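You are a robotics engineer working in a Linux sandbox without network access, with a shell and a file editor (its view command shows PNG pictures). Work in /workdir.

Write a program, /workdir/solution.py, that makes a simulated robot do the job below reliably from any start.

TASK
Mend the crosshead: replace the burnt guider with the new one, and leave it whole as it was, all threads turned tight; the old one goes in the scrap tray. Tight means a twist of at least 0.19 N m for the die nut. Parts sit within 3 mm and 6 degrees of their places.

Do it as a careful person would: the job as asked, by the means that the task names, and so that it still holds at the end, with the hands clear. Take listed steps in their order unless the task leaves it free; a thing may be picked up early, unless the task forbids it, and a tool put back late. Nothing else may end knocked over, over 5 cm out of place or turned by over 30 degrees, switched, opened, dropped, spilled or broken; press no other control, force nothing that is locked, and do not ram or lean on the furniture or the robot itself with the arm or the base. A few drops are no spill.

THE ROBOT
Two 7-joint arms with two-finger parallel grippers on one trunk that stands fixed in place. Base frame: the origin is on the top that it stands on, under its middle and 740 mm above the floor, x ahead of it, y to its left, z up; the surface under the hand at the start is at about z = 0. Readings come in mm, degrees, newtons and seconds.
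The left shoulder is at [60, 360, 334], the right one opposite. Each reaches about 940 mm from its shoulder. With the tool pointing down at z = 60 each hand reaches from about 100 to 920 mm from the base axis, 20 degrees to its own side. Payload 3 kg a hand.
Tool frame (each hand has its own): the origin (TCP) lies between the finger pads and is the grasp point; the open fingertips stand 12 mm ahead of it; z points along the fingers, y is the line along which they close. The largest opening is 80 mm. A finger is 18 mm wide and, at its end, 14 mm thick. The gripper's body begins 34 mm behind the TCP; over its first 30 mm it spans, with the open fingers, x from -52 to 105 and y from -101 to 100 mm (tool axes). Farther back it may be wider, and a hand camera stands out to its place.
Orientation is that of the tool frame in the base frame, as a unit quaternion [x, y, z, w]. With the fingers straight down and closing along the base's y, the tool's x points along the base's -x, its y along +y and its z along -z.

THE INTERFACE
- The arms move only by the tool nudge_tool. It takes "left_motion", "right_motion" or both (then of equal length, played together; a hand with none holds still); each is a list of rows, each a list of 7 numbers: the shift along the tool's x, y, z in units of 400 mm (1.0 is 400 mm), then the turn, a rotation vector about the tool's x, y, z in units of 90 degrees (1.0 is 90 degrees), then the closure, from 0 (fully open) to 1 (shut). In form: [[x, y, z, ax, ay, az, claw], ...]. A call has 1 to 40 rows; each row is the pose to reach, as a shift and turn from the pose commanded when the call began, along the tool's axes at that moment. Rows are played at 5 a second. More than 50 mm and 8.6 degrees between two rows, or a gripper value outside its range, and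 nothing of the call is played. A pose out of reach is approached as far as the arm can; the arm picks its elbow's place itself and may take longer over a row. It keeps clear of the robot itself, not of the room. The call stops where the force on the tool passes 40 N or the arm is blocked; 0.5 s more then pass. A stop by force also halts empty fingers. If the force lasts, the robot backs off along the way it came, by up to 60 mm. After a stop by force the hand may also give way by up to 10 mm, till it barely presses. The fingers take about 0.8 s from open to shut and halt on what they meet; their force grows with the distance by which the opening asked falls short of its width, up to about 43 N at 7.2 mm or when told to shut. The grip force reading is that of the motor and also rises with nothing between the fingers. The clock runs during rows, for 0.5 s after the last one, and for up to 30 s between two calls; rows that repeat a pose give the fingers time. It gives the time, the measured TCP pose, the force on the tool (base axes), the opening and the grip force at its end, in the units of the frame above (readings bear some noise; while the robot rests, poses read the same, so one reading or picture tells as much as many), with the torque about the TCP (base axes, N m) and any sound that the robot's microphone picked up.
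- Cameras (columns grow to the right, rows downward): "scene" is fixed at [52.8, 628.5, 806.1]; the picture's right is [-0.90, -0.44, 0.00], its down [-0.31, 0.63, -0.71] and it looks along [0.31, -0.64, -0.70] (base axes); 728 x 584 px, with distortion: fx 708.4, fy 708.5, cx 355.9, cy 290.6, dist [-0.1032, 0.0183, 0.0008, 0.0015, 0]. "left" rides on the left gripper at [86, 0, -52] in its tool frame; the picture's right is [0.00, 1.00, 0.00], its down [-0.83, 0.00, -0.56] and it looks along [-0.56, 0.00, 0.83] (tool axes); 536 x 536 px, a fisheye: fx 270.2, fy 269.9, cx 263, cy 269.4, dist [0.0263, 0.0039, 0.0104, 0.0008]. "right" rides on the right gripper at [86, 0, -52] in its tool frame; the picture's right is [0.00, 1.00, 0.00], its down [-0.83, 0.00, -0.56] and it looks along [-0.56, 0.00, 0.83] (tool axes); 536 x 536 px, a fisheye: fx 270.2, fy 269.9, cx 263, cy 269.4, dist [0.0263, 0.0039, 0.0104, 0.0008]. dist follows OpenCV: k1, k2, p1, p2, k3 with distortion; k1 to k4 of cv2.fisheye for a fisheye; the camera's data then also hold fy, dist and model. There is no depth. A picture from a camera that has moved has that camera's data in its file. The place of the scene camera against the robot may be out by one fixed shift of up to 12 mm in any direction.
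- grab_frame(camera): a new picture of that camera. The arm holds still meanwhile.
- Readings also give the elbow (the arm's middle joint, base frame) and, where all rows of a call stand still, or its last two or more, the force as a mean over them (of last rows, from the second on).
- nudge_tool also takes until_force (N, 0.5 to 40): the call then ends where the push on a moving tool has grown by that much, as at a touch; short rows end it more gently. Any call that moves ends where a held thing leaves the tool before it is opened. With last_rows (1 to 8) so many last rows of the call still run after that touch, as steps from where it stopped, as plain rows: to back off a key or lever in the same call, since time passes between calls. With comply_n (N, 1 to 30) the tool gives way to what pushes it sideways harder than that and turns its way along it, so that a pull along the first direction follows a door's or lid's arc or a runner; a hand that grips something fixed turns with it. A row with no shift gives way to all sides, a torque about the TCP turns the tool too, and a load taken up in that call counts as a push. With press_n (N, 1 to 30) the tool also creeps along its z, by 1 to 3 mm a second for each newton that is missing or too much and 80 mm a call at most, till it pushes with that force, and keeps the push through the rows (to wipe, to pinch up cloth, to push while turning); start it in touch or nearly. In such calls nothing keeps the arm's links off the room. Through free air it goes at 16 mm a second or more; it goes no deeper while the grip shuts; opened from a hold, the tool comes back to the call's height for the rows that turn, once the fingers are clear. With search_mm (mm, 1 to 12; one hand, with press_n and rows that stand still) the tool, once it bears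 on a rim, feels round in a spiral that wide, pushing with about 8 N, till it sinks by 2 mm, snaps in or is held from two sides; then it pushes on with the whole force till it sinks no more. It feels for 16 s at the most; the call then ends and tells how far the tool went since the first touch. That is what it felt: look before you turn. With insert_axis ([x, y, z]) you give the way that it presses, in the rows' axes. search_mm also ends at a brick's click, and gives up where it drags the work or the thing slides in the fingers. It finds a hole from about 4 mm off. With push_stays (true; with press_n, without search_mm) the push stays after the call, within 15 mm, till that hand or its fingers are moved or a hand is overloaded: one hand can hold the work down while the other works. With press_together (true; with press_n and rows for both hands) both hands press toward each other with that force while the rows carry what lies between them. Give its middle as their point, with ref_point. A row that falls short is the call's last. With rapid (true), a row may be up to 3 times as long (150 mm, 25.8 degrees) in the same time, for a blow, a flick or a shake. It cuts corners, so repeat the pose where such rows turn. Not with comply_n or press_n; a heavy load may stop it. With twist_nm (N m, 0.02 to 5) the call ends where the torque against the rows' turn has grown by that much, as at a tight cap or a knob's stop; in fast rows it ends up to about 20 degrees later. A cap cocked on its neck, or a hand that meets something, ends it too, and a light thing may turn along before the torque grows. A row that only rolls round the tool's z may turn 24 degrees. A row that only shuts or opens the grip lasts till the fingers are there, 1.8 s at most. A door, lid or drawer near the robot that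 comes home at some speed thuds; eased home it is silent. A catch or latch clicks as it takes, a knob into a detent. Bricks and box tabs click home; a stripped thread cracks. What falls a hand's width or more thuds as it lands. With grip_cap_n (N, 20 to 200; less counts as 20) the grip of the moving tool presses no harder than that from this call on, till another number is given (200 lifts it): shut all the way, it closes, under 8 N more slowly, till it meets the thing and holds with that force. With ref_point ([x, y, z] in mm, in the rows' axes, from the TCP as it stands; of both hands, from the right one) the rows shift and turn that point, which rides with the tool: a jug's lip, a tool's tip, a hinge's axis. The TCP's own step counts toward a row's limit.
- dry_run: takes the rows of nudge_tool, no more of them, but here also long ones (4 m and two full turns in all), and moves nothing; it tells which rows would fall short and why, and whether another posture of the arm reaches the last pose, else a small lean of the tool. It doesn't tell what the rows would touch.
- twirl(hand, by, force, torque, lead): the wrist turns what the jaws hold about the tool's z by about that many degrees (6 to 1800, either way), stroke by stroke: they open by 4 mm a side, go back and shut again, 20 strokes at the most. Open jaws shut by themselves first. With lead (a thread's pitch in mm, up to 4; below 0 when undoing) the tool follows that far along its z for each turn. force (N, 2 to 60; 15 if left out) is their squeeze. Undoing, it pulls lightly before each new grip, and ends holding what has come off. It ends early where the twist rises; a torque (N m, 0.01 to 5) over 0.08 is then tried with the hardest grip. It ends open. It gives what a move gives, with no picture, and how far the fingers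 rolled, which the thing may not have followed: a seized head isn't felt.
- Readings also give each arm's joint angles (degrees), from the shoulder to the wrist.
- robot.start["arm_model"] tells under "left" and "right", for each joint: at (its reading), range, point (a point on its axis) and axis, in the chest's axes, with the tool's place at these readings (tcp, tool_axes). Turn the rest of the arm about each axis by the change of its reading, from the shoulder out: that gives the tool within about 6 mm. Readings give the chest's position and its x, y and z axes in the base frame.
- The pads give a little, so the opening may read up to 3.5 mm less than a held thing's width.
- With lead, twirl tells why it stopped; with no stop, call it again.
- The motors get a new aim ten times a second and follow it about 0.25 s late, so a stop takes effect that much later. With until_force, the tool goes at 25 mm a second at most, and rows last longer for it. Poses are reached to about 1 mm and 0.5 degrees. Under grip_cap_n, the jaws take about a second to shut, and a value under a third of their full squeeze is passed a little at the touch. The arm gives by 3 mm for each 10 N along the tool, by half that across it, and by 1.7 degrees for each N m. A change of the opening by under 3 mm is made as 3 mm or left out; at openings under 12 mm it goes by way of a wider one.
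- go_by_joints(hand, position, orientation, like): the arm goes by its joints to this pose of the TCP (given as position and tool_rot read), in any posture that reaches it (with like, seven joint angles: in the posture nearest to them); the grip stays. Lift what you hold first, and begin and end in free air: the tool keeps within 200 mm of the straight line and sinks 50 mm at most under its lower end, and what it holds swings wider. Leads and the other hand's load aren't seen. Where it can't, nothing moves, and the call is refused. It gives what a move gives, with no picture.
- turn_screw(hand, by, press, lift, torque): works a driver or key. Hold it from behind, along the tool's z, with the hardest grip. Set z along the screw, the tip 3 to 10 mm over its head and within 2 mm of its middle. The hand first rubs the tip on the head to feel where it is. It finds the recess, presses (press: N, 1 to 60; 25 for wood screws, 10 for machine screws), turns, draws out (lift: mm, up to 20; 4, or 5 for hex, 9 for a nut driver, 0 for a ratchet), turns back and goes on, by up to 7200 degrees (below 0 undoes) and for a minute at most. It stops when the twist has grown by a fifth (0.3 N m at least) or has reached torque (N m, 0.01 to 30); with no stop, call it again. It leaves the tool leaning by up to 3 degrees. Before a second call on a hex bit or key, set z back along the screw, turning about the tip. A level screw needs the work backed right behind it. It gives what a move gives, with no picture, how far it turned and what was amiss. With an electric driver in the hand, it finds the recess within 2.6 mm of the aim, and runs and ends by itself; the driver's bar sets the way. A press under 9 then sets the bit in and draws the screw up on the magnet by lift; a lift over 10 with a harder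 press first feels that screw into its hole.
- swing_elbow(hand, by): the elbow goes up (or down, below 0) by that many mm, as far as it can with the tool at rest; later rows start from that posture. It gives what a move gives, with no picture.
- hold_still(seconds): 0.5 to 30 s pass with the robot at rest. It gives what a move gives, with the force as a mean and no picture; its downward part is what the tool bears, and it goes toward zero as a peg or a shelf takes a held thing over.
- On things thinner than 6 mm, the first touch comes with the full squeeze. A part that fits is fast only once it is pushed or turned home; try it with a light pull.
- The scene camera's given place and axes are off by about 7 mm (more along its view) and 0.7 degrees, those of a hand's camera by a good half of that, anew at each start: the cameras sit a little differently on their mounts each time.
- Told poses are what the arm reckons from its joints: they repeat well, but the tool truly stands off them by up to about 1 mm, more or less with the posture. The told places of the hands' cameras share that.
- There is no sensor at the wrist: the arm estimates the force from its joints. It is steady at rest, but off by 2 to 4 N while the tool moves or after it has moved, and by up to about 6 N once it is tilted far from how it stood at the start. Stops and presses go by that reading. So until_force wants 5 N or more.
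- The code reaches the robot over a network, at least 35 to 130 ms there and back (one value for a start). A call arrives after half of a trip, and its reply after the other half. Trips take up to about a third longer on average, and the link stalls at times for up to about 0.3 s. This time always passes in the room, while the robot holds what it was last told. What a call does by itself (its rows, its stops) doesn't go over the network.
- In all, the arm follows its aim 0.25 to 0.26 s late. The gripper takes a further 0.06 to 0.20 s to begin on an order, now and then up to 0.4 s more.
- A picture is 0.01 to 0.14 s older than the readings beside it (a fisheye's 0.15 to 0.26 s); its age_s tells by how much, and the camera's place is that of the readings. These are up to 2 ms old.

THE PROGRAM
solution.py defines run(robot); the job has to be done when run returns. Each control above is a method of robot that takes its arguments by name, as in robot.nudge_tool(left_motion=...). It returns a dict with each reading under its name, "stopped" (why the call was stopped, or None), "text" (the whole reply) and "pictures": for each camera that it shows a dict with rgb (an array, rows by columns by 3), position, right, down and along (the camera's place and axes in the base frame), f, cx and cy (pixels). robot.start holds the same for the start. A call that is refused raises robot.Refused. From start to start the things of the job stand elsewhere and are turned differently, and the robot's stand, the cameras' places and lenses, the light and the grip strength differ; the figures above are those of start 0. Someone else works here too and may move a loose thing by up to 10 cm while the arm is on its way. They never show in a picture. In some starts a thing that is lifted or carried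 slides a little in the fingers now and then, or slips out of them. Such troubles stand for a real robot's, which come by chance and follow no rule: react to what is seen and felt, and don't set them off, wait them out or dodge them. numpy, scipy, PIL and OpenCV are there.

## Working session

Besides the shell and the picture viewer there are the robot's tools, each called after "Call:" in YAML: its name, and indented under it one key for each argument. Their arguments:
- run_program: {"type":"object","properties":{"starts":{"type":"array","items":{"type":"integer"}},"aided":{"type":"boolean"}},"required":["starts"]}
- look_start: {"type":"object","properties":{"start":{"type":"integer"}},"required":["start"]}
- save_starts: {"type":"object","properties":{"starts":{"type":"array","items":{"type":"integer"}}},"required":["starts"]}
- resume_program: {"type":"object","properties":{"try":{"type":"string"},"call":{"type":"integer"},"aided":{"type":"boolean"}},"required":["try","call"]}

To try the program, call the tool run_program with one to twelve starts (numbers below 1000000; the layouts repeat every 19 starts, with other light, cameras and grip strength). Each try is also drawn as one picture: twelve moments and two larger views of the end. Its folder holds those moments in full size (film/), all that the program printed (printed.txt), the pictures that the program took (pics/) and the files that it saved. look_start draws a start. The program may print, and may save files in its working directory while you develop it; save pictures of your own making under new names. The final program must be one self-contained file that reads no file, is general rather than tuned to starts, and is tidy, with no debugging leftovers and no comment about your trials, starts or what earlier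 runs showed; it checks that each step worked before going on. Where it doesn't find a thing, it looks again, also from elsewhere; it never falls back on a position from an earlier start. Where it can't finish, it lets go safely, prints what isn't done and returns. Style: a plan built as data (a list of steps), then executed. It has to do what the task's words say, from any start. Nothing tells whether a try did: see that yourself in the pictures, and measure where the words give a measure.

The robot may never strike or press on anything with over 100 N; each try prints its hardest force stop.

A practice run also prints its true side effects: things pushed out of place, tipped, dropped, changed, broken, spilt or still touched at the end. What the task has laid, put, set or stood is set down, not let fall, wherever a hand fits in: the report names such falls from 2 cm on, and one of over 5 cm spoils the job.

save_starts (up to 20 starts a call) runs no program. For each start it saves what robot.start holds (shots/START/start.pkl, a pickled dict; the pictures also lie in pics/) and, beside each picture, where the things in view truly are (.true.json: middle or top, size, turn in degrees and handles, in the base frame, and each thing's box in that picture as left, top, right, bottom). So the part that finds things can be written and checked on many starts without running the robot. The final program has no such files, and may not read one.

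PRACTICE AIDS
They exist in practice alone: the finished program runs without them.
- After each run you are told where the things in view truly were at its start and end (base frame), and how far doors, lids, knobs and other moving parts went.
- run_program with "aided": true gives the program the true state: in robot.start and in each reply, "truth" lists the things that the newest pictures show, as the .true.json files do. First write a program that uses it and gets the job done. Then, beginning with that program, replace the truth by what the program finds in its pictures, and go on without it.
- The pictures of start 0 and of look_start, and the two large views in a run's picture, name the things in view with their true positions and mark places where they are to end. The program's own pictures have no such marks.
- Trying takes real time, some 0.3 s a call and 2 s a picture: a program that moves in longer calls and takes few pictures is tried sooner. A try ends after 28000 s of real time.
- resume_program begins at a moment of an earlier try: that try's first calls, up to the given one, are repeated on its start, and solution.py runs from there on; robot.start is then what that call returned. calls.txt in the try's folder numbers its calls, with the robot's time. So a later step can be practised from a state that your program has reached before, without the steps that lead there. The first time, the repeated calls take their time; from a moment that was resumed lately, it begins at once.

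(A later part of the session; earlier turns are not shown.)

```bash
cd /workdir; python3 -c "
import cv2, numpy as np
a=cv2.imread('shots/4/pics/000_scene.png')[0:300,50:430]
cv2.imwrite('pics/leaf.png',cv2.resize(a,None,fx=4,fy=4,interpolation=cv2.INTER_CUBIC))
a=cv2.imread('shots/5/pics/000_scene.png')[160:500,200:540]
cv2.imwrite('pics/side.png',cv2.resize(a,None,fx=4,fy=4,interpolation=cv2.INTER_CUBIC))
"
```

```text
(no output)
```

View /workdir/pics/leaf.png

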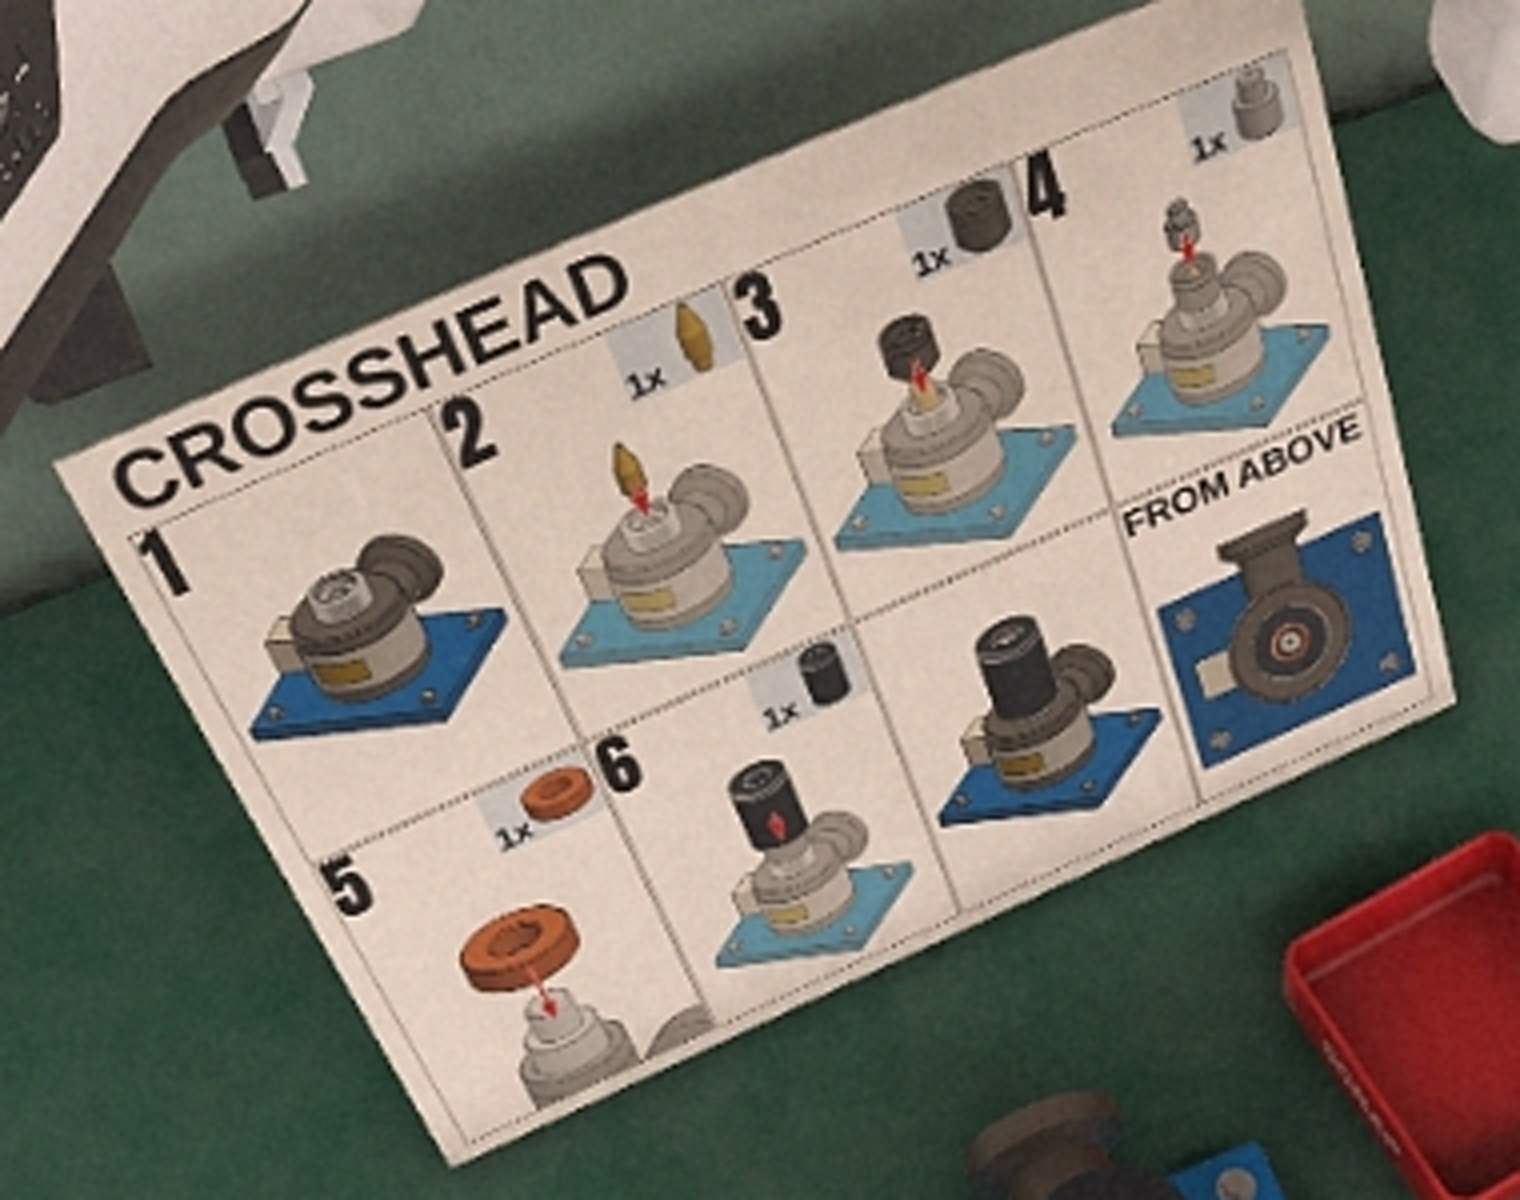

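View /workdir/pics/side.png

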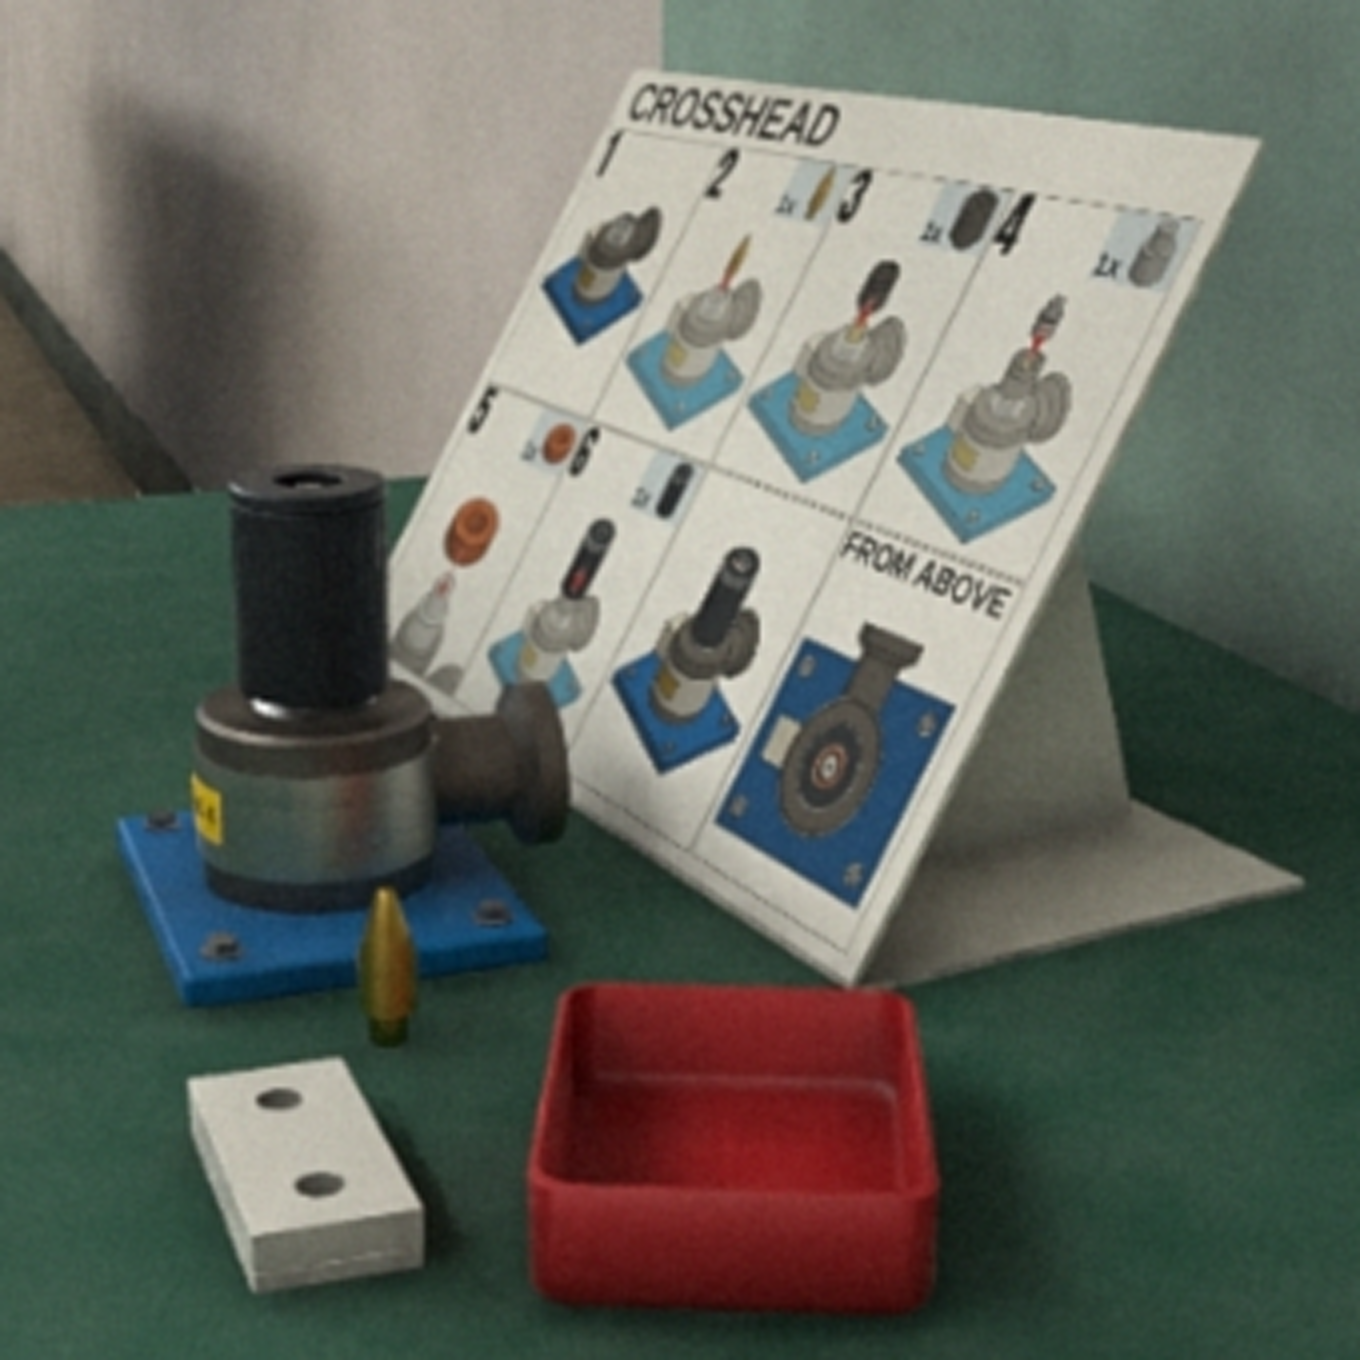

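```bash
mkdir -p /workdir/dev; cd /workdir/dev; cat > xlib.py <<'EOF'
import numpy as np, cv2, pickle
from scipy.spatial.transform import Rotation as Rot

def down(yaw=0.0, pitch=0.0):
    return Rot.from_euler('z', yaw, degrees=True) * Rot.from_quat([0, 1, 0, 0]) * Rot.from_euler('y', pitch, degrees=True)

class Arm:
    def __init__(s, robot, hand):
        s.r, s.h = robot, hand
        s.last = robot.start
        s.claw = 0.0 if robot.start[hand + '_finger_force'] < 3 and robot.start[hand+'_grip_width']>78 else (1.0 if robot.start[hand + '_finger_force'] > 3 else 1-robot.start[hand+'_grip_width']/80)
        s.n = 0
    @property
    def p(s): return np.array(s.last[s.h + '_position'])
    @property
    def R(s): return Rot.from_quat(s.last[s.h + '_tool_rot'])
    def show(s, tag):
        l, h = s.last, s.h
        e = (s.R * Rot.from_quat([0,1,0,0]).inv()).as_euler('xyz', degrees=True).round(1)
        print(tag, 't', l['t'], 'p', l[h + '_position'], 'e', e, 'F', l[h + '_contact_force'], 'M', l[h + '_moment'], 'w', l[h + '_grip_width'], l[h + '_finger_force'], 'stop', l['stopped'])
        extra = [x for x in l['text'].split('\n') if not x.startswith(('t:', 'left_', 'right_', 'chest'))]
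        if extra: print('     ', extra)
    def go(s, p=None, R=None, w=None, step=35, astep=7, hold=0, tag='go', **kw):
        p = s.p if p is None else np.array(p, float)
        R = s.R if R is None else R
        if w is not None: s.claw = 1 - w / 80
        d = s.R.inv().apply(p - s.p); rv = (s.R.inv() * R).as_rotvec(degrees=True)
        n = max(1, int(np.ceil(max(np.linalg.norm(d) / step, np.linalg.norm(rv) / astep))))
        if n > 40 - hold:
            k = (40 - hold) / n * 0.95
            s.go(s.p + k * (p - s.p), s.R * Rot.from_rotvec(rv * k, degrees=True), step=step, astep=astep, tag=tag, **kw)
            return s.go(p, R, step=step, astep=astep, hold=hold, tag=tag, **kw)
        rows = [[*(d * (i + 1) / n / 400), *(rv * (i + 1) / n / 90), s.claw] for i in range(n)]
        rows += [rows[-1]] * hold
        s.last = s.r.nudge_tool(**{s.h + '_motion': [[float(x) for x in r] for r in rows]}, **kw)
        s.show(tag)
        return s.last
    def grip(s, w, **kw):
        s.claw = 1 - w / 80
        s.last = s.r.nudge_tool(**{s.h + '_motion': [[0, 0, 0, 0, 0, 0, s.claw]] * 4}, **kw)
        s.show('grip')
    def call(s, name, **kw):
        s.last = getattr(s.r, name)(**kw)
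        s.show(name)
        return s.last
    def pic(s, cam=None):
        r = s.r.grab_frame(camera=cam or s.h)
        return r
def truth(rep, show=True):
    d = {t['name']: t for t in rep.get('truth', [])}
    if show:
        for n, t in d.items():
            if n not in ('leaflet', 'scrap', 'scrap tray'): print('   T', {k: v for k, v in t.items() if k != 'box'})
    return d
EOF
cat > e1.py <<'EOF'
def run(robot):
    a = Arm(robot, 'right'); b = Arm(robot, 'left')
    T = truth(robot.start)
    c = np.array(T['die nut']['centre'])
    b.go([300, 520, 420])
    print(b.last.keys(), list(b.last['pictures']))
    a.go([c[0], c[1], 300], down(0))
    r = a.pic(); print(r.keys(), r['text'])
    a.go([c[0], c[1], 180], down(0))
    a.pic()
    a.go([c[0], c[1], 132], down(0), step=15)
    a.pic()
    a.call('twirl', hand='right', by=-360, force=30, lead=-2.0)
    truth(a.pic())
    truth(a.pic('scene'))
EOF
cat xlib.py e1.py > ../solution.py
```

```text
(no output)
```

Call:
run_program:
  starts: [5]
  aided: true

```text
start 5: the program ran to its end; ended at 39 s after 10 calls; force stops 0; side effects: none; picture: runs/002_start5/film.png
truly, at the start (base frame, mm): new guider middle [301.0, 36.0, 25.0], turned -127.0 degrees; crosshead die middle [305.0, 150.0, 130.0], turned -90.0 degrees; pressure ring middle [305.0, 150.0, 139.0], turned -90.0 degrees; die nut middle [305.0, 150.0, 115.0], turned -90.0 degrees; scrap top [364.0, -88.0, 4.0], turned -112.0 degrees; leaflet middle [509.0, 241.0, 133.0], turned -81.0 degrees; scrap tray middle [364.0, -88.0, 18.0], turned -112.0 degrees
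truly, at the end (base frame, mm): new guider middle [301.0, 36.0, 25.0], turned -127.0 degrees; crosshead die middle [305.0, 150.0, 130.0], turned -90.0 degrees; pressure ring middle [305.0, 150.0, 139.0], turned -90.0 degrees; die nut middle [305.0, 150.0, 117.0], turned -90.0 degrees; scrap top [364.0, -88.0, 4.0], turned -112.0 degrees; leaflet middle [509.0, 241.0, 133.0], turned -81.0 degrees; scrap tray middle [364.0, -88.0, 18.0], turned -112.0 degrees
] M [0.12, -0.21, -0.06] w 80.0 0.0 stop None
      ["left joints allow a turn about the tool's z of: [240.0, -220.0]"]
dict_keys(['stopped', 'text', 't', 'left_position', 'left_tool_rot', 'left_contact_force', 'left_moment', 'left_grip_width', 'left_finger_force', 'left_joint angles', 'left_elbow', 'right_position', 'right_tool_rot', 'right_contact_force', 'right_moment', 'right_grip_width', 'right_finger_force', 'right_joint angles', 'right_elbow', "left joints allow a turn about the tool's z of", 'chest position', 'chest axes', 'truth', 'pictures']) []
go t 4.3 p [304.9, 150.2, 300.2] e [-0.1 -0.1 -0.1] F [0.9, 0.7, 0.5] M [-0.05, 0.0, 0.06] w 80.0 0.0 stop None
      ["right joints allow a turn about the tool's z of: [50.0, -270.0]"]
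dict_keys(['stopped', 'text', 'taken', 'truth', 'pictures']) taken
go t 5.8 p [304.4, 150.1, 179.4] e [-0.1  0.   0. ] F [1.0, -0.4, 1.8] M [-0.09, 0.22, 0.15] w 80.0 0.1 stop None
      ["right joints allow a turn about the tool's z of: [50.0, -310.0]"]
go t 7.2 p [305.3, 149.8, 132.4] e [0. 0. 0.] F [1.3, -0.1, 1.4] M [-0.01, 0.21, 0.21] w 80.0 0.0 stop None
      ["right joints allow a turn about the tool's z of: [90.0, -310.0]"]
twirl t 38.7 p [305.1, 149.6, 134.1] e [ -0.2  -1.  179.5] F [-0.3, 0.1, 1.2] M [0.0, 0.03, -0.01] w 66.0 0.1 stop None
      ['fingers rolled: -360.0', 'strokes: 4']
   T {'name': 'new guider', 'centre': [301.0, 36.0, 25.0], 'size': [18.0, 18.0, 50.0], 'yaw': -127.0, 'tilt': 0, 'foot_top_z': [0.0, 50.0]}
   T {'name': 'crosshead die', 'centre': [305.0, 150.0, 130.0], 'size': [26.0, 26.0, 34.0], 'yaw': -90.0, 'tilt': 0, 'foot_top_z': [113.0, 147.0]}
   T {'name': 'pressure ring', 'centre': [305.0, 150.0, 139.0], 'size': [38.0, 38.0, 11.0], 'yaw': -90.0, 'tilt': 0, 'foot_top_z': [133.0, 144.0]}
   T {'name': 'die nut', 'centre': [305.0, 150.0, 117.0], 'size': [52.0, 52.0, 72.0], 'yaw': -90.0, 'tilt': 0, 'foot_top_z': [81.0, 153.0]}
   T {'name': 'new guider', 'centre': [301.0, 36.0, 25.0], 'size': [18.0, 18.0, 50.0], 'yaw': -127.0, 'tilt': 0, 'foot_top_z': [0.0, 50.0]}
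   T {'name': 'crosshead die', 'centre': [305.0, 150.0, 130.0], 'size': [26.0, 26.0, 34.0], 'yaw': -90.0, 'tilt': 0, 'foot_top_z': [113.0, 147.0]}
   T {'name': 'pressure ring', 'centre': [305.0, 150.0, 139.0], 'size': [38.0, 38.0, 11.0], 'yaw': -90.0, 'tilt': 0, 'foot_top_z': [133.0, 144.0]}
   T {'name': 'die nut', 'centre': [305.0, 150.0, 117.0], 'size': [52.0, 52.0, 72.0], 'yaw': -90.0, 'tilt': 0, 'foot_top_z': [81.0, 153.0]}
```

```bash
cd /workdir; ls -R runs/002_start5 | head -50; cat runs/002_start5/calls.txt | cut -c1-200
cat > dev/mont.py <<'EOF'
import sys, cv2, numpy as np, glob
# usage: mont.py out cols scale [crop x0,y0,x1,y1] files...
out, cols, sc = sys.argv[1], int(sys.argv[2]), float(sys.argv[3])
fs = sys.argv[4:]; crop=None
if ',' in fs[0]: crop=[int(v) for v in fs[0].split(',')]; fs=fs[1:]
ims=[]
for f in fs:
    m=cv2.imread(f)
    if crop: m=m[crop[1]:crop[3],crop[0]:crop[2]]
    m=cv2.resize(m,None,fx=sc,fy=sc,interpolation=cv2.INTER_CUBIC if sc>1 else cv2.INTER_AREA)
    cv2.putText(m,f.split('/')[-1][:-4],(3,14),0,0.5,(0,255,255),1); ims.append(m)
H=max(m.shape[0] for m in ims); W=max(m.shape[1] for m in ims)
ims=[cv2.copyMakeBorder(m,0,H-m.shape[0],0,W-m.shape[1],0) for m in ims]
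while len(ims)%cols: ims.append(ims[0]*0)
cv2.imwrite('/workdir/pics/'+out+'.png',np.vstack([np.hstack(ims[i:i+cols]) for i in range(0,len(ims),cols)]))
EOF
python3 dev/mont.py m 2 1.2 $(ls runs/002_start5/pics/*right.png | tail -4)
```

```text
runs/002_start5:
calls.txt
film
film.png
pics
printed.txt
solution.py

runs/002_start5/film:
00_0s.png
01_0s.png
02_6s.png
03_6s.png
04_6s.png
05_39s.png
06_39s.png
07_39s.png
08_39s.png
09_39s.png
10_39s.png
11_39s.png

runs/002_start5/pics:
000_left.json
000_left.png
000_right.json
000_right.png
000_scene.json
000_scene.png
003_right.json
003_right.png
006_right.json
006_right.png
008_right.json
008_right.png
011_right.json
011_right.png
012_scene.json
012_scene.png
1 1.9 s nudge_tool
2 4.3 s nudge_tool
3 4.3 s grab_frame
4 5.8 s nudge_tool
5 5.8 s grab_frame
6 7.2 s nudge_tool
7 7.3 s grab_frame
8 38.7 s twirl
9 38.8 s grab_frame
10 38.9 s grab_frame
```

View /workdir/pics/m.png

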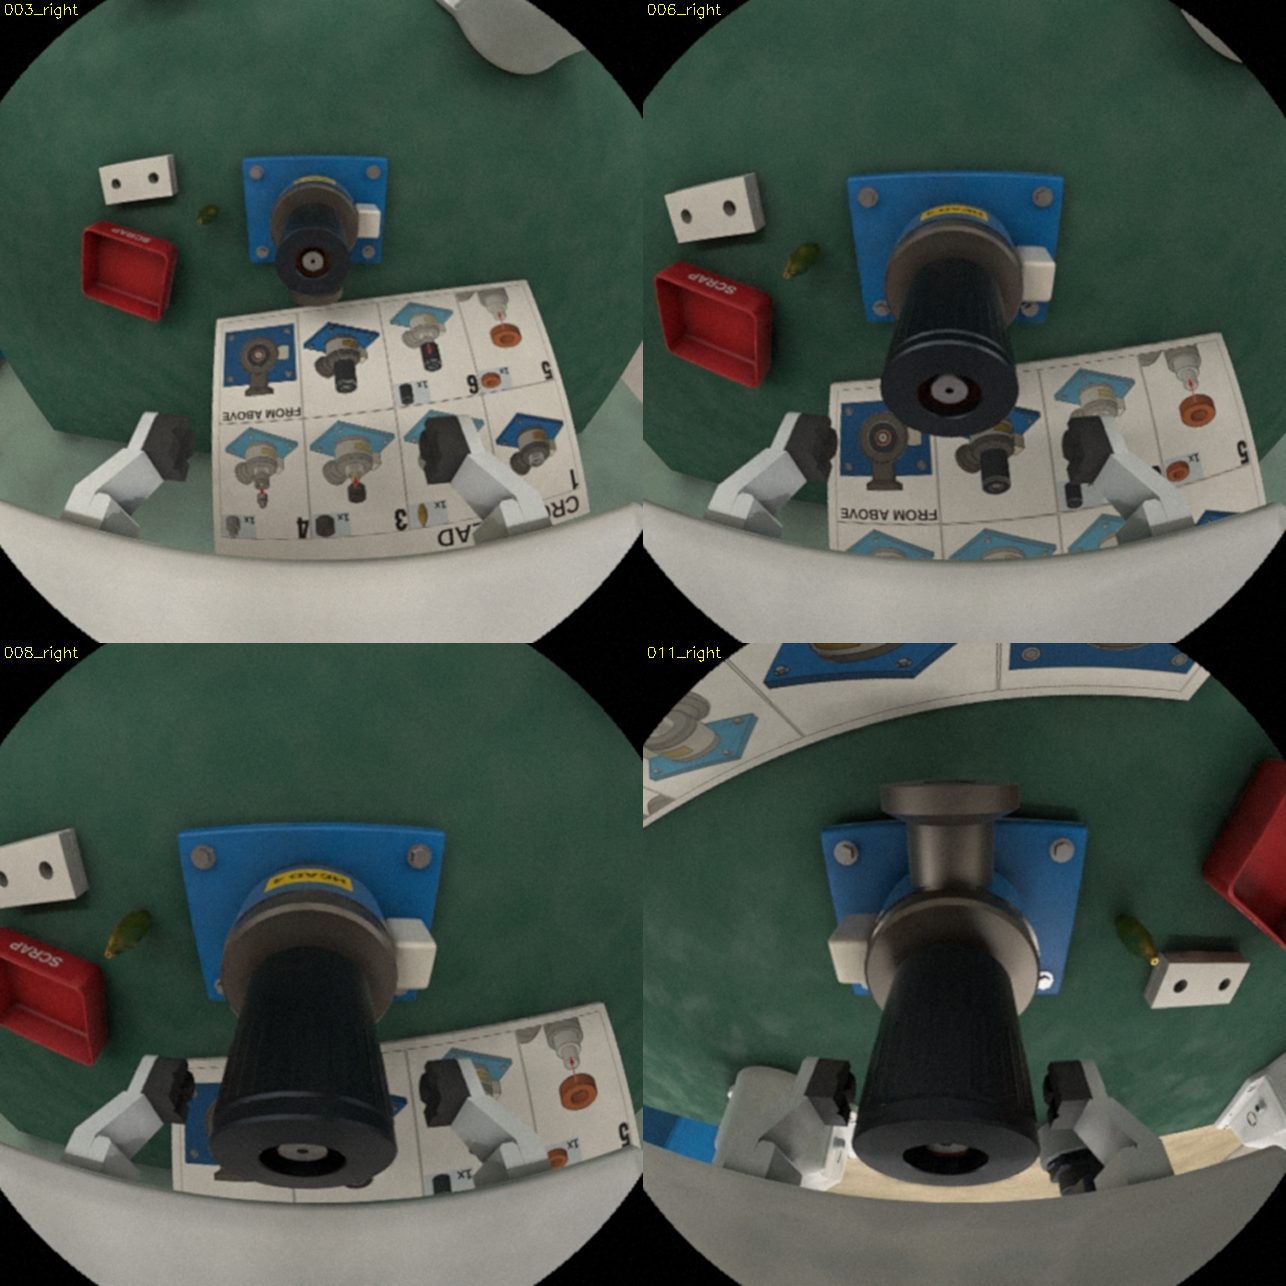

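```bash
cd /workdir/dev; cat > e2.py <<'EOF'
def run(robot):
    a = Arm(robot, 'right')
    for i in range(3):
        r = a.call('twirl', hand='right', by=-1800, force=30, lead=-2.0)
        truth(a.pic())
        if r['right_finger_force'] > 5: break
    a.claw = 1
    p = a.p
    a.go(p + [0, 0, 85], step=10)
    truth(a.pic())
    a.go(None, down(0))
    a.go([200, -150, 240])
    truth(a.pic())
    truth(a.pic('scene'))
EOF
cat xlib.py e2.py > ../solution.py
```

```text
(no output)
```

Call:
resume_program:
  try: "002_start5"
  call: 8
  aided: true

```text
start 5: the program ran to its end; ended at 234 s after 12 calls; force stops 0; side effects: xh nut is still touched; picture: runs/003_start5/film.png
truly, at the start (base frame, mm): new guider middle [301.0, 36.0, 25.0], turned -127.0 degrees; crosshead die middle [305.0, 150.0, 130.0], turned -90.0 degrees; pressure ring middle [305.0, 150.0, 139.0], turned -90.0 degrees; die nut middle [305.0, 150.0, 115.0], turned -90.0 degrees; scrap top [364.0, -88.0, 4.0], turned -112.0 degrees; leaflet middle [509.0, 241.0, 133.0], turned -81.0 degrees; scrap tray middle [364.0, -88.0, 18.0], turned -112.0 degrees
truly, at the end (base frame, mm): new guider middle [301.0, 36.0, 25.0], turned -127.0 degrees; die carrier middle [305.0, 150.0, 103.0], turned -90.0 degrees; crosshead die middle [305.0, 150.0, 130.0], turned -90.0 degrees; pressure ring middle [305.0, 150.0, 139.0], turned -90.0 degrees; die nut middle [206.0, -131.0, 209.0], turned 52.0 degrees; scrap top [364.0, -88.0, 4.0], turned -112.0 degrees; scrap tray middle [364.0, -88.0, 18.0], turned -112.0 degrees
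], 'size': [26.0, 26.0, 34.0], 'yaw': -90.0, 'tilt': 0, 'foot_top_z': [113.0, 147.0]}
   T {'name': 'pressure ring', 'centre': [305.0, 150.0, 139.0], 'size': [38.0, 38.0, 11.0], 'yaw': -90.0, 'tilt': 0, 'foot_top_z': [133.0, 144.0]}
   T {'name': 'die nut', 'centre': [304.0, 149.0, 201.0], 'size': [52.0, 52.0, 72.0], 'yaw': 23.0, 'tilt': 1, 'foot_top_z': [165.0, 237.0]}
go t 231.5 p [304.2, 149.4, 231.4] e [  0.1  -0.1 -41.1] F [1.1, 1.1, -3.8] M [-0.17, 0.21, 0.15] w 51.8 27.0 stop None
      ['right hand out of reach, approached as far as the arm can: row 5 (row 5: joint 2, 7 at its end (1 is at the shoulder); short by 1.0 mm and 3.0 degrees)', "right joints allow a turn about the tool's z of: [320.0, 0.0]"]
go t 234.1 p [205.7, -131.5, 239.0] e [  0.1  -0.2 -41.1] F [1.2, 1.5, -5.1] M [-0.12, 0.47, 0.04] w 51.8 27.1 stop None
      ["right hand out of reach, approached as far as the arm can: row 10 (row 10: the arm would meet the robot's body; short by 20.0 mm and 0.0 degrees)", "right joints allow a turn about the tool's z of: [360.0, 0.0]"]
   T {'name': 'new guider', 'centre': [301.0, 36.0, 25.0], 'size': [18.0, 18.0, 50.0], 'yaw': -127.0, 'tilt': 0, 'foot_top_z': [0.0, 50.0]}
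   T {'name': 'die carrier', 'centre': [305.0, 150.0, 103.0], 'size': [38.0, 38.0, 36.0], 'yaw': -90.0, 'tilt': 0, 'foot_top_z': [85.0, 121.0]}
   T {'name': 'crosshead die', 'centre': [305.0, 150.0, 130.0], 'size': [26.0, 26.0, 34.0], 'yaw': -90.0, 'tilt': 0, 'foot_top_z': [113.0, 147.0]}
   T {'name': 'pressure ring', 'centre': [305.0, 150.0, 139.0], 'size': [38.0, 38.0, 11.0], 'yaw': -90.0, 'tilt': 0, 'foot_top_z': [133.0, 144.0]}
   T {'name': 'die nut', 'centre': [206.0, -131.0, 209.0], 'size': [52.0, 52.0, 72.0], 'yaw': 52.0, 'tilt': 1, 'foot_top_z': [172.0, 245.0]}
   T {'name': 'new guider', 'centre': [301.0, 36.0, 25.0], 'size': [18.0, 18.0, 50.0], 'yaw': -127.0, 'tilt': 0, 'foot_top_z': [0.0, 50.0]}
   T {'name': 'die carrier', 'centre': [305.0, 150.0, 103.0], 'size': [38.0, 38.0, 36.0], 'yaw': -90.0, 'tilt': 0, 'foot_top_z': [85.0, 121.0]}
   T {'name': 'crosshead die', 'centre': [305.0, 150.0, 130.0], 'size': [26.0, 26.0, 34.0], 'yaw': -90.0, 'tilt': 0, 'foot_top_z': [113.0, 147.0]}
   T {'name': 'pressure ring', 'centre': [305.0, 150.0, 139.0], 'size': [38.0, 38.0, 11.0], 'yaw': -90.0, 'tilt': 0, 'foot_top_z': [133.0, 144.0]}
   T {'name': 'die nut', 'centre': [206.0, -131.0, 209.0], 'size': [52.0, 52.0, 72.0], 'yaw': 52.0, 'tilt': 1, 'foot_top_z': [173.0, 245.0]}
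```

```bash
cd /workdir; d=$(ls -d runs/* | tail -1); echo $d; cat $d/printed.txt | cut -c1-220; ls $d/pics/*.png
```

```text
runs/003_start5
twirl t 102.2 p [305.2, 149.8, 140.2] e [  0.1  -0.1 -70.4] F [0.4, 0.8, -0.1] M [-0.05, 0.12, 0.03] w 66.0 0.1 stop None
      ['fingers rolled: -830.0', 'strokes: 6']
   T {'name': 'new guider', 'centre': [301.0, 36.0, 25.0], 'size': [18.0, 18.0, 50.0], 'yaw': -127.0, 'tilt': 0, 'foot_top_z': [0.0, 50.0]}
   T {'name': 'crosshead die', 'centre': [305.0, 150.0, 130.0], 'size': [26.0, 26.0, 34.0], 'yaw': -90.0, 'tilt': 0, 'foot_top_z': [113.0, 147.0]}
   T {'name': 'pressure ring', 'centre': [305.0, 150.0, 139.0], 'size': [38.0, 38.0, 11.0], 'yaw': -90.0, 'tilt': 0, 'foot_top_z': [133.0, 144.0]}
   T {'name': 'die nut', 'centre': [305.0, 150.0, 121.0], 'size': [52.0, 52.0, 72.0], 'yaw': 21.0, 'tilt': 0, 'foot_top_z': [86.0, 157.0]}
twirl t 164.5 p [304.8, 149.3, 143.4] e [  0.6  -0.6 -70.2] F [0.9, 1.0, 1.8] M [-0.15, 0.11, 0.05] w 66.0 0.1 stop None
      ['fingers rolled: -720.0', 'strokes: 5']
   T {'name': 'new guider', 'centre': [301.0, 36.0, 25.0], 'size': [18.0, 18.0, 50.0], 'yaw': -127.0, 'tilt': 0, 'foot_top_z': [0.0, 50.0]}
   T {'name': 'crosshead die', 'centre': [305.0, 150.0, 130.0], 'size': [26.0, 26.0, 34.0], 'yaw': -90.0, 'tilt': 0, 'foot_top_z': [113.0, 147.0]}
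   T {'name': 'pressure ring', 'centre': [305.0, 150.0, 139.0], 'size': [38.0, 38.0, 11.0], 'yaw': -90.0, 'tilt': 0, 'foot_top_z': [133.0, 144.0]}
   T {'name': 'die nut', 'centre': [305.0, 150.0, 123.0], 'size': [52.0, 52.0, 72.0], 'yaw': 22.0, 'tilt': 0, 'foot_top_z': [87.0, 159.0]}
twirl t 227.1 p [304.2, 149.1, 146.3] e [  0.5  -0.1 -70.1] F [0.1, 0.2, -0.4] M [-0.12, 0.1, 0.17] w 66.0 0.1 stop None
      ['fingers rolled: -720.0', 'strokes: 5']
   T {'name': 'new guider', 'centre': [301.0, 36.0, 25.0], 'size': [18.0, 18.0, 50.0], 'yaw': -127.0, 'tilt': 0, 'foot_top_z': [0.0, 50.0]}
   T {'name': 'crosshead die', 'centre': [305.0, 150.0, 130.0], 'size': [26.0, 26.0, 34.0], 'yaw': -90.0, 'tilt': 0, 'foot_top_z': [113.0, 147.0]}
   T {'name': 'pressure ring', 'centre': [305.0, 150.0, 139.0], 'size': [38.0, 38.0, 11.0], 'yaw': -90.0, 'tilt': 0, 'foot_top_z': [133.0, 144.0]}
   T {'name': 'die nut', 'centre': [305.0, 150.0, 123.0], 'size': [52.0, 52.0, 72.0], 'yaw': 23.0, 'tilt': 0, 'foot_top_z': [87.0, 159.0]}
go t 229.6 p [304.1, 148.6, 231.4] e [  0.5  -0.1 -70.1] F [1.7, -0.4, -5.0] M [0.01, 0.33, 0.03] w 51.8 27.3 stop None
      ["right joints allow a turn about the tool's z of: [340.0, -20.0]"]
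   T {'name': 'new guider', 'centre': [301.0, 36.0, 25.0], 'size': [18.0, 18.0, 50.0], 'yaw': -127.0, 'tilt': 0, 'foot_top_z': [0.0, 50.0]}
   T {'name': 'die carrier', 'centre': [305.0, 150.0, 103.0], 'size': [38.0, 38.0, 36.0], 'yaw': -90.0, 'tilt': 0, 'foot_top_z': [85.0, 121.0]}
   T {'name': 'crosshead die', 'centre': [305.0, 150.0, 130.0], 'size': [26.0, 26.0, 34.0], 'yaw': -90.0, 'tilt': 0, 'foot_top_z': [113.0, 147.0]}
   T {'name': 'pressure ring', 'centre': [305.0, 150.0, 139.0], 'size': [38.0, 38.0, 11.0], 'yaw': -90.0, 'tilt': 0, 'foot_top_z': [133.0, 144.0]}
   T {'name': 'die nut', 'centre': [304.0, 149.0, 201.0], 'size': [52.0, 52.0, 72.0], 'yaw': 23.0, 'tilt': 1, 'foot_top_z': [165.0, 237.0]}
go t 231.5 p [304.2, 149.4, 231.4] e [  0.1  -0.1 -41.1] F [1.1, 1.1, -3.8] M [-0.17, 0.21, 0.15] w 51.8 27.0 stop None
      ['right hand out of reach, approached as far as the arm can: row 5 (row 5: joint 2, 7 at its end (1 is at the shoulder); short by 1.0 mm and 3.0 degrees)', "right joints allow a turn about the tool's z of: [320.0, 
go t 234.1 p [205.7, -131.5, 239.0] e [  0.1  -0.2 -41.1] F [1.2, 1.5, -5.1] M [-0.12, 0.47, 0.04] w 51.8 27.1 stop None
      ["right hand out of reach, approached as far as the arm can: row 10 (row 10: the arm would meet the robot's body; short by 20.0 mm and 0.0 degrees)", "right joints allow a turn about the tool's z of: [360.0, 0.0]"]
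   T {'name': 'new guider', 'centre': [301.0, 36.0, 25.0], 'size': [18.0, 18.0, 50.0], 'yaw': -127.0, 'tilt': 0, 'foot_top_z': [0.0, 50.0]}
   T {'name': 'die carrier', 'centre': [305.0, 150.0, 103.0], 'size': [38.0, 38.0, 36.0], 'yaw': -90.0, 'tilt': 0, 'foot_top_z': [85.0, 121.0]}
   T {'name': 'crosshead die', 'centre': [305.0, 150.0, 130.0], 'size': [26.0, 26.0, 34.0], 'yaw': -90.0, 'tilt': 0, 'foot_top_z': [113.0, 147.0]}
   T {'name': 'pressure ring', 'centre': [305.0, 150.0, 139.0], 'size': [38.0, 38.0, 11.0], 'yaw': -90.0, 'tilt': 0, 'foot_top_z': [133.0, 144.0]}
   T {'name': 'die nut', 'centre': [206.0, -131.0, 209.0], 'size': [52.0, 52.0, 72.0], 'yaw': 52.0, 'tilt': 1, 'foot_top_z': [172.0, 245.0]}
   T {'name': 'new guider', 'centre': [301.0, 36.0, 25.0], 'size': [18.0, 18.0, 50.0], 'yaw': -127.0, 'tilt': 0, 'foot_top_z': [0.0, 50.0]}
   T {'name': 'die carrier', 'centre': [305.0, 150.0, 103.0], 'size': [38.0, 38.0, 36.0], 'yaw': -90.0, 'tilt': 0, 'foot_top_z': [85.0, 121.0]}
   T {'name': 'crosshead die', 'centre': [305.0, 150.0, 130.0], 'size': [26.0, 26.0, 34.0], 'yaw': -90.0, 'tilt': 0, 'foot_top_z': [113.0, 147.0]}
   T {'name': 'pressure ring', 'centre': [305.0, 150.0, 139.0], 'size': [38.0, 38.0, 11.0], 'yaw': -90.0, 'tilt': 0, 'foot_top_z': [133.0, 144.0]}
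   T {'name': 'die nut', 'centre': [206.0, -131.0, 209.0], 'size': [52.0, 52.0, 72.0], 'yaw': 52.0, 'tilt': 1, 'foot_top_z': [173.0, 245.0]}
runs/003_start5/pics/014_right.png
runs/003_start5/pics/017_right.png
runs/003_start5/pics/020_right.png
runs/003_start5/pics/022_right.png
runs/003_start5/pics/025_right.png
runs/003_start5/pics/026_scene.png
```

```bash
cd /workdir; d=runs/003_start5; python3 - <<'EOF'
import cv2,numpy as np
d='runs/003_start5/pics/'
a=cv2.resize(cv2.imread(d+'026_scene.png')[230:430,220:360],None,fx=4,fy=4,interpolation=cv2.INTER_CUBIC)
b=cv2.resize(cv2.imread(d+'022_right.png'),(800,800),interpolation=cv2.INTER_CUBIC)
cv2.imwrite('pics/m.png',np.hstack([a,b]))
EOF
```

```text
(no output)
```

View /workdir/pics/m.png

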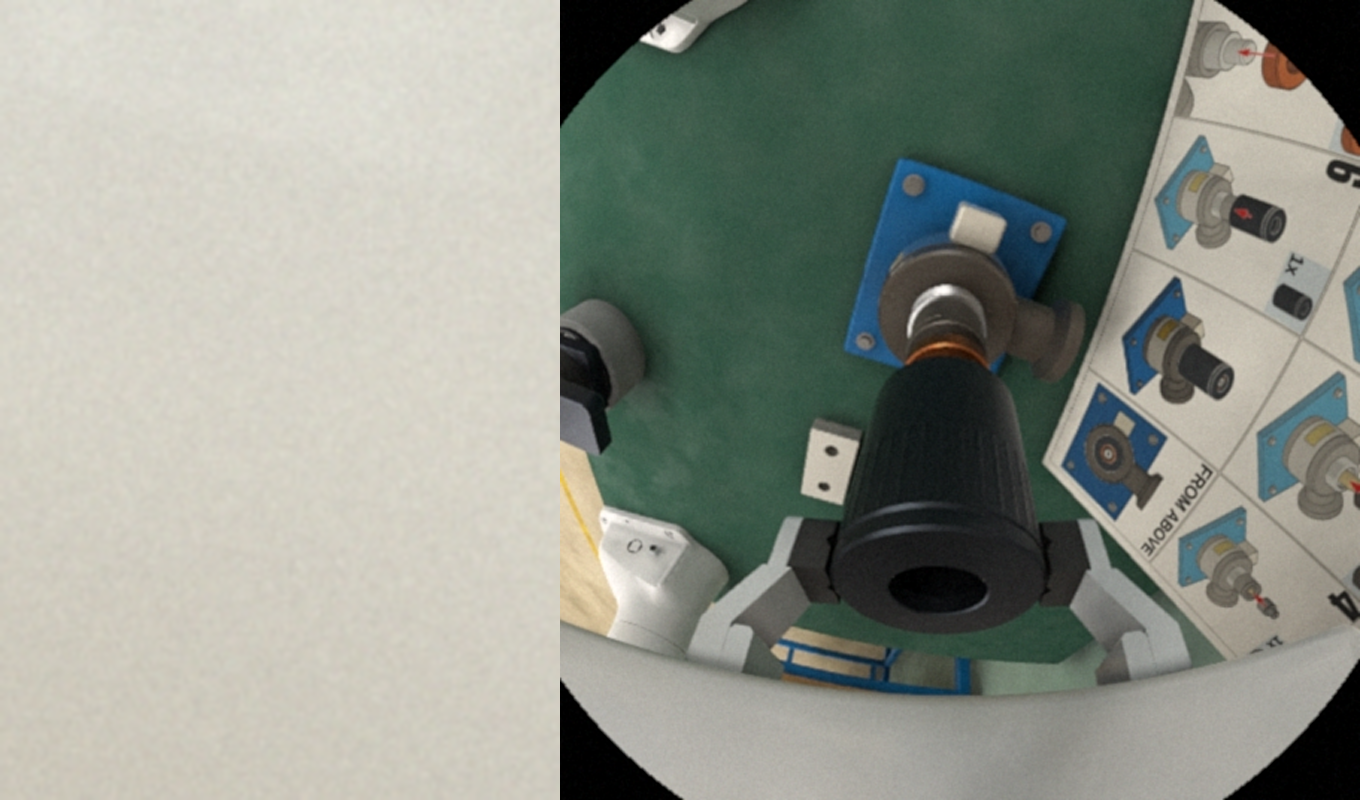

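```bash
cd /workdir/dev; python3 - <<'EOF'
s=open('xlib.py').read()
s=s.replace("if not x.startswith(('t:', 'left_', 'right_', 'chest'))]","if not x.startswith(('t:', 'left_', 'right_', 'chest')) and 'joints allow' not in x]")
s=s.replace("""print('   T', {k: v for k, v in t.items() if k != 'box'})""","""out.append(f"{n[-7:]} {[int(v) for v in t['centre']]} y{t['yaw']:.0f} t{t['tilt']}")""")
s=s.replace("    if show:\n","    out = []\n    if show:\n").replace("    return d\n","        print('   T', '; '.join(out))\n    return d\n")
s=s.replace("    def call(s","""    def roll(s, by, w=None, dz=0, astep=22, pre=0, **kw):
        if w is not None: s.claw = 1 - w / 80
        n = int(np.ceil(abs(by) / astep))
        rows = [[0, 0, 0, 0, 0, 0, s.claw]] * pre + [[0, 0, -dz * (i + 1) / n / 400, 0, 0, -by * (i + 1) / n / 90, s.claw] for i in range(n)]
        s.last = s.r.nudge_tool(**{s.h + '_motion': rows}, **kw)
        s.show('roll')
    def call(s""")
s=s.replace("'stop', l['stopped'])","'q7', l[h+'_joint angles'][6], l['stopped'] or '')")
open('xlib.py','w').write(s)
EOF
cat > e3.py <<'EOF'
import time
def run(robot):
    a = Arm(robot, 'right'); b = Arm(robot, 'left')
    T = truth(robot.start)
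    c = np.array(T['die nut']['centre'])
    b.go([300, 520, 420])
    a.go([c[0], c[1], 330], down(0)); a.pic()
    a.go([c[0], c[1], 185], down(0)); a.pic()
    for k in range(2):
        a.roll(90); a.pic()
    a.roll(-180)
    a.go([c[0], c[1], 128], down(0), step=15, w=66)
    for i in range(7):
        a.grip(46)
        try:
            a.roll(220, dz=1.2)
        except robot.Refused as e:
            print('refused', e)
            a.roll(220)
        truth(a.last)
        if i == 6: break
        a.grip(62)
        a.roll(-220)
    a.grip(0)
    p = a.p
    a.go(p + [0, 0, 6], step=3, hold=3)
    truth(a.pic())
    a.go(p + [0, 0, 85], step=15, hold=3)
    truth(a.pic())
EOF
cat xlib.py e3.py > ../solution.py
```

```text
(no output)
```

Call:
run_program:
  starts: [5]
  aided: true

```text
start 5: the program ran to its end; ended at 76 s after 42 calls; force stops 0; side effects: xh nut is still touched; picture: runs/004_start5/film.png
truly, at the start (base frame, mm): new guider middle [301.0, 36.0, 25.0], turned -127.0 degrees; crosshead die middle [305.0, 150.0, 130.0], turned -90.0 degrees; pressure ring middle [305.0, 150.0, 139.0], turned -90.0 degrees; die nut middle [305.0, 150.0, 115.0], turned -90.0 degrees; scrap top [364.0, -88.0, 4.0], turned -112.0 degrees; leaflet middle [509.0, 241.0, 133.0], turned -81.0 degrees; scrap tray middle [364.0, -88.0, 18.0], turned -112.0 degrees
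truly, at the end (base frame, mm): new guider middle [301.0, 36.0, 25.0], turned -127.0 degrees; die carrier middle [305.0, 150.0, 103.0], turned -90.0 degrees; crosshead die middle [305.0, 150.0, 130.0], turned -90.0 degrees; pressure ring middle [305.0, 150.0, 139.0], turned -90.0 degrees; die nut middle [305.0, 151.0, 208.0], turned 11.0 degrees; scrap top [364.0, -88.0, 4.0], turned -112.0 degrees; leaflet middle [509.0, 241.0, 133.0], turned -81.0 degrees; scrap tray middle [364.0, -88.0, 18.0], turned -112.0 degrees
.395e+02] F [-1.6, 0.5, 1.4] M [-0.16, -0.12, 0.1] w 61.6 0.0 q7 -129.0 
roll t 48.6 p [305.3, 149.9, 132.8] e [0.2 0.1 0. ] F [0.5, 0.4, 0.9] M [-0.14, 0.07, -0.08] w 61.6 0.1 q7 70.8 
grip t 50.4 p [305.3, 149.6, 132.8] e [0.1 0.1 0.3] F [0.8, 0.0, 0.8] M [-0.11, 0.26, -0.1] w 51.6 24.5 q7 70.6 
roll t 53.0 p [305.3, 149.5, 134.0] e [   0.2    0.2 -139.5] F [0.2, 0.3, 0.4] M [-0.12, 0.04, -0.03] w 51.6 24.4 q7 -129.8 
   T  guider [301, 36, 25] y-127 t0; ead die [305, 150, 130] y-90 t0; re ring [305, 150, 139] y-90 t0; die nut [305, 150, 121] y-69 t0
grip t 54.6 p [305.3, 149.5, 134.0] e [   0.2    0.2 -139.5] F [-0.1, 0.2, 0.1] M [-0.05, 0.06, -0.05] w 61.6 0.1 q7 -129.8 
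roll t 57.2 p [304.9, 150.4, 134.1] e [0.2 0.1 0.1] F [-0.8, 0.7, 1.2] M [-0.17, -0.08, 0.09] w 61.6 0.0 q7 70.5 
grip t 58.8 p [305.0, 149.9, 133.9] e [0.1 0.1 0.3] F [-0.6, 0.3, 1.3] M [-0.12, -0.1, 0.11] w 51.8 27.2 q7 70.3 
roll t 61.5 p [305.5, 150.0, 134.9] e [   0.2    0.2 -139.6] F [1.0, -0.8, 0.1] M [-0.03, 0.05, 0.01] w 51.8 27.0 q7 -129.6 
   T  guider [301, 36, 25] y-127 t0; ead die [305, 150, 130] y-90 t0; re ring [305, 150, 139] y-90 t0; die nut [305, 150, 122] y151 t0
grip t 63.1 p [305.5, 150.0, 134.9] e [   0.2    0.2 -139.6] F [0.5, -0.1, 0.3] M [-0.04, 0.06, 0.06] w 61.8 0.0 q7 -129.6 
roll t 65.7 p [304.7, 150.4, 135.6] e [0.2 0.1 0. ] F [0.4, 0.5, 1.8] M [-0.09, 0.15, 0.05] w 61.8 0.1 q7 70.7 
grip t 67.5 p [305.2, 149.5, 135.2] e [0.1 0.1 0.2] F [1.1, -0.3, 1.3] M [-0.05, 0.22, 0.01] w 51.8 27.1 q7 70.5 
roll t 70.0 p [305.3, 149.9, 135.7] e [ 1.000e-01  1.000e-01 -1.395e+02] F [1.3, -1.2, -2.6] M [-0.13, 0.01, 0.1] w 51.8 26.6 q7 -129.7 
   T  guider [301, 36, 25] y-127 t0; ead die [305, 150, 130] y-90 t0; re ring [305, 150, 139] y-90 t0; die nut [305, 150, 123] y11 t0
grip t 71.4 p [305.2, 149.9, 135.7] e [ 0.000e+00  1.000e-01 -1.398e+02] F [1.4, 0.0, -3.3] M [-0.08, 0.0, 0.1] w 51.8 26.6 q7 -129.4 
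go t 73.2 p [304.9, 149.7, 142.7] e [ 0.000e+00  1.000e-01 -1.398e+02] F [1.7, 1.4, -4.3] M [-0.19, 0.27, -0.03] w 51.8 26.7 q7 -130.0 
   T  guider [301, 36, 25] y-127 t0; ead die [305, 150, 130] y-90 t0; re ring [305, 150, 139] y-90 t0; die nut [305, 150, 130] y11 t0
go t 75.7 p [305.5, 150.3, 220.4] e [ 0.000e+00  1.000e-01 -1.398e+02] F [0.3, 0.8, -4.7] M [-0.12, 0.2, -0.13] w 51.8 26.6 q7 -136.0 
   T  guider [301, 36, 25] y-127 t0; carrier [305, 150, 103] y-90 t0; ead die [305, 150, 130] y-90 t0; re ring [305, 150, 139] y-90 t0; die nut [305, 151, 208] y11 t0
```

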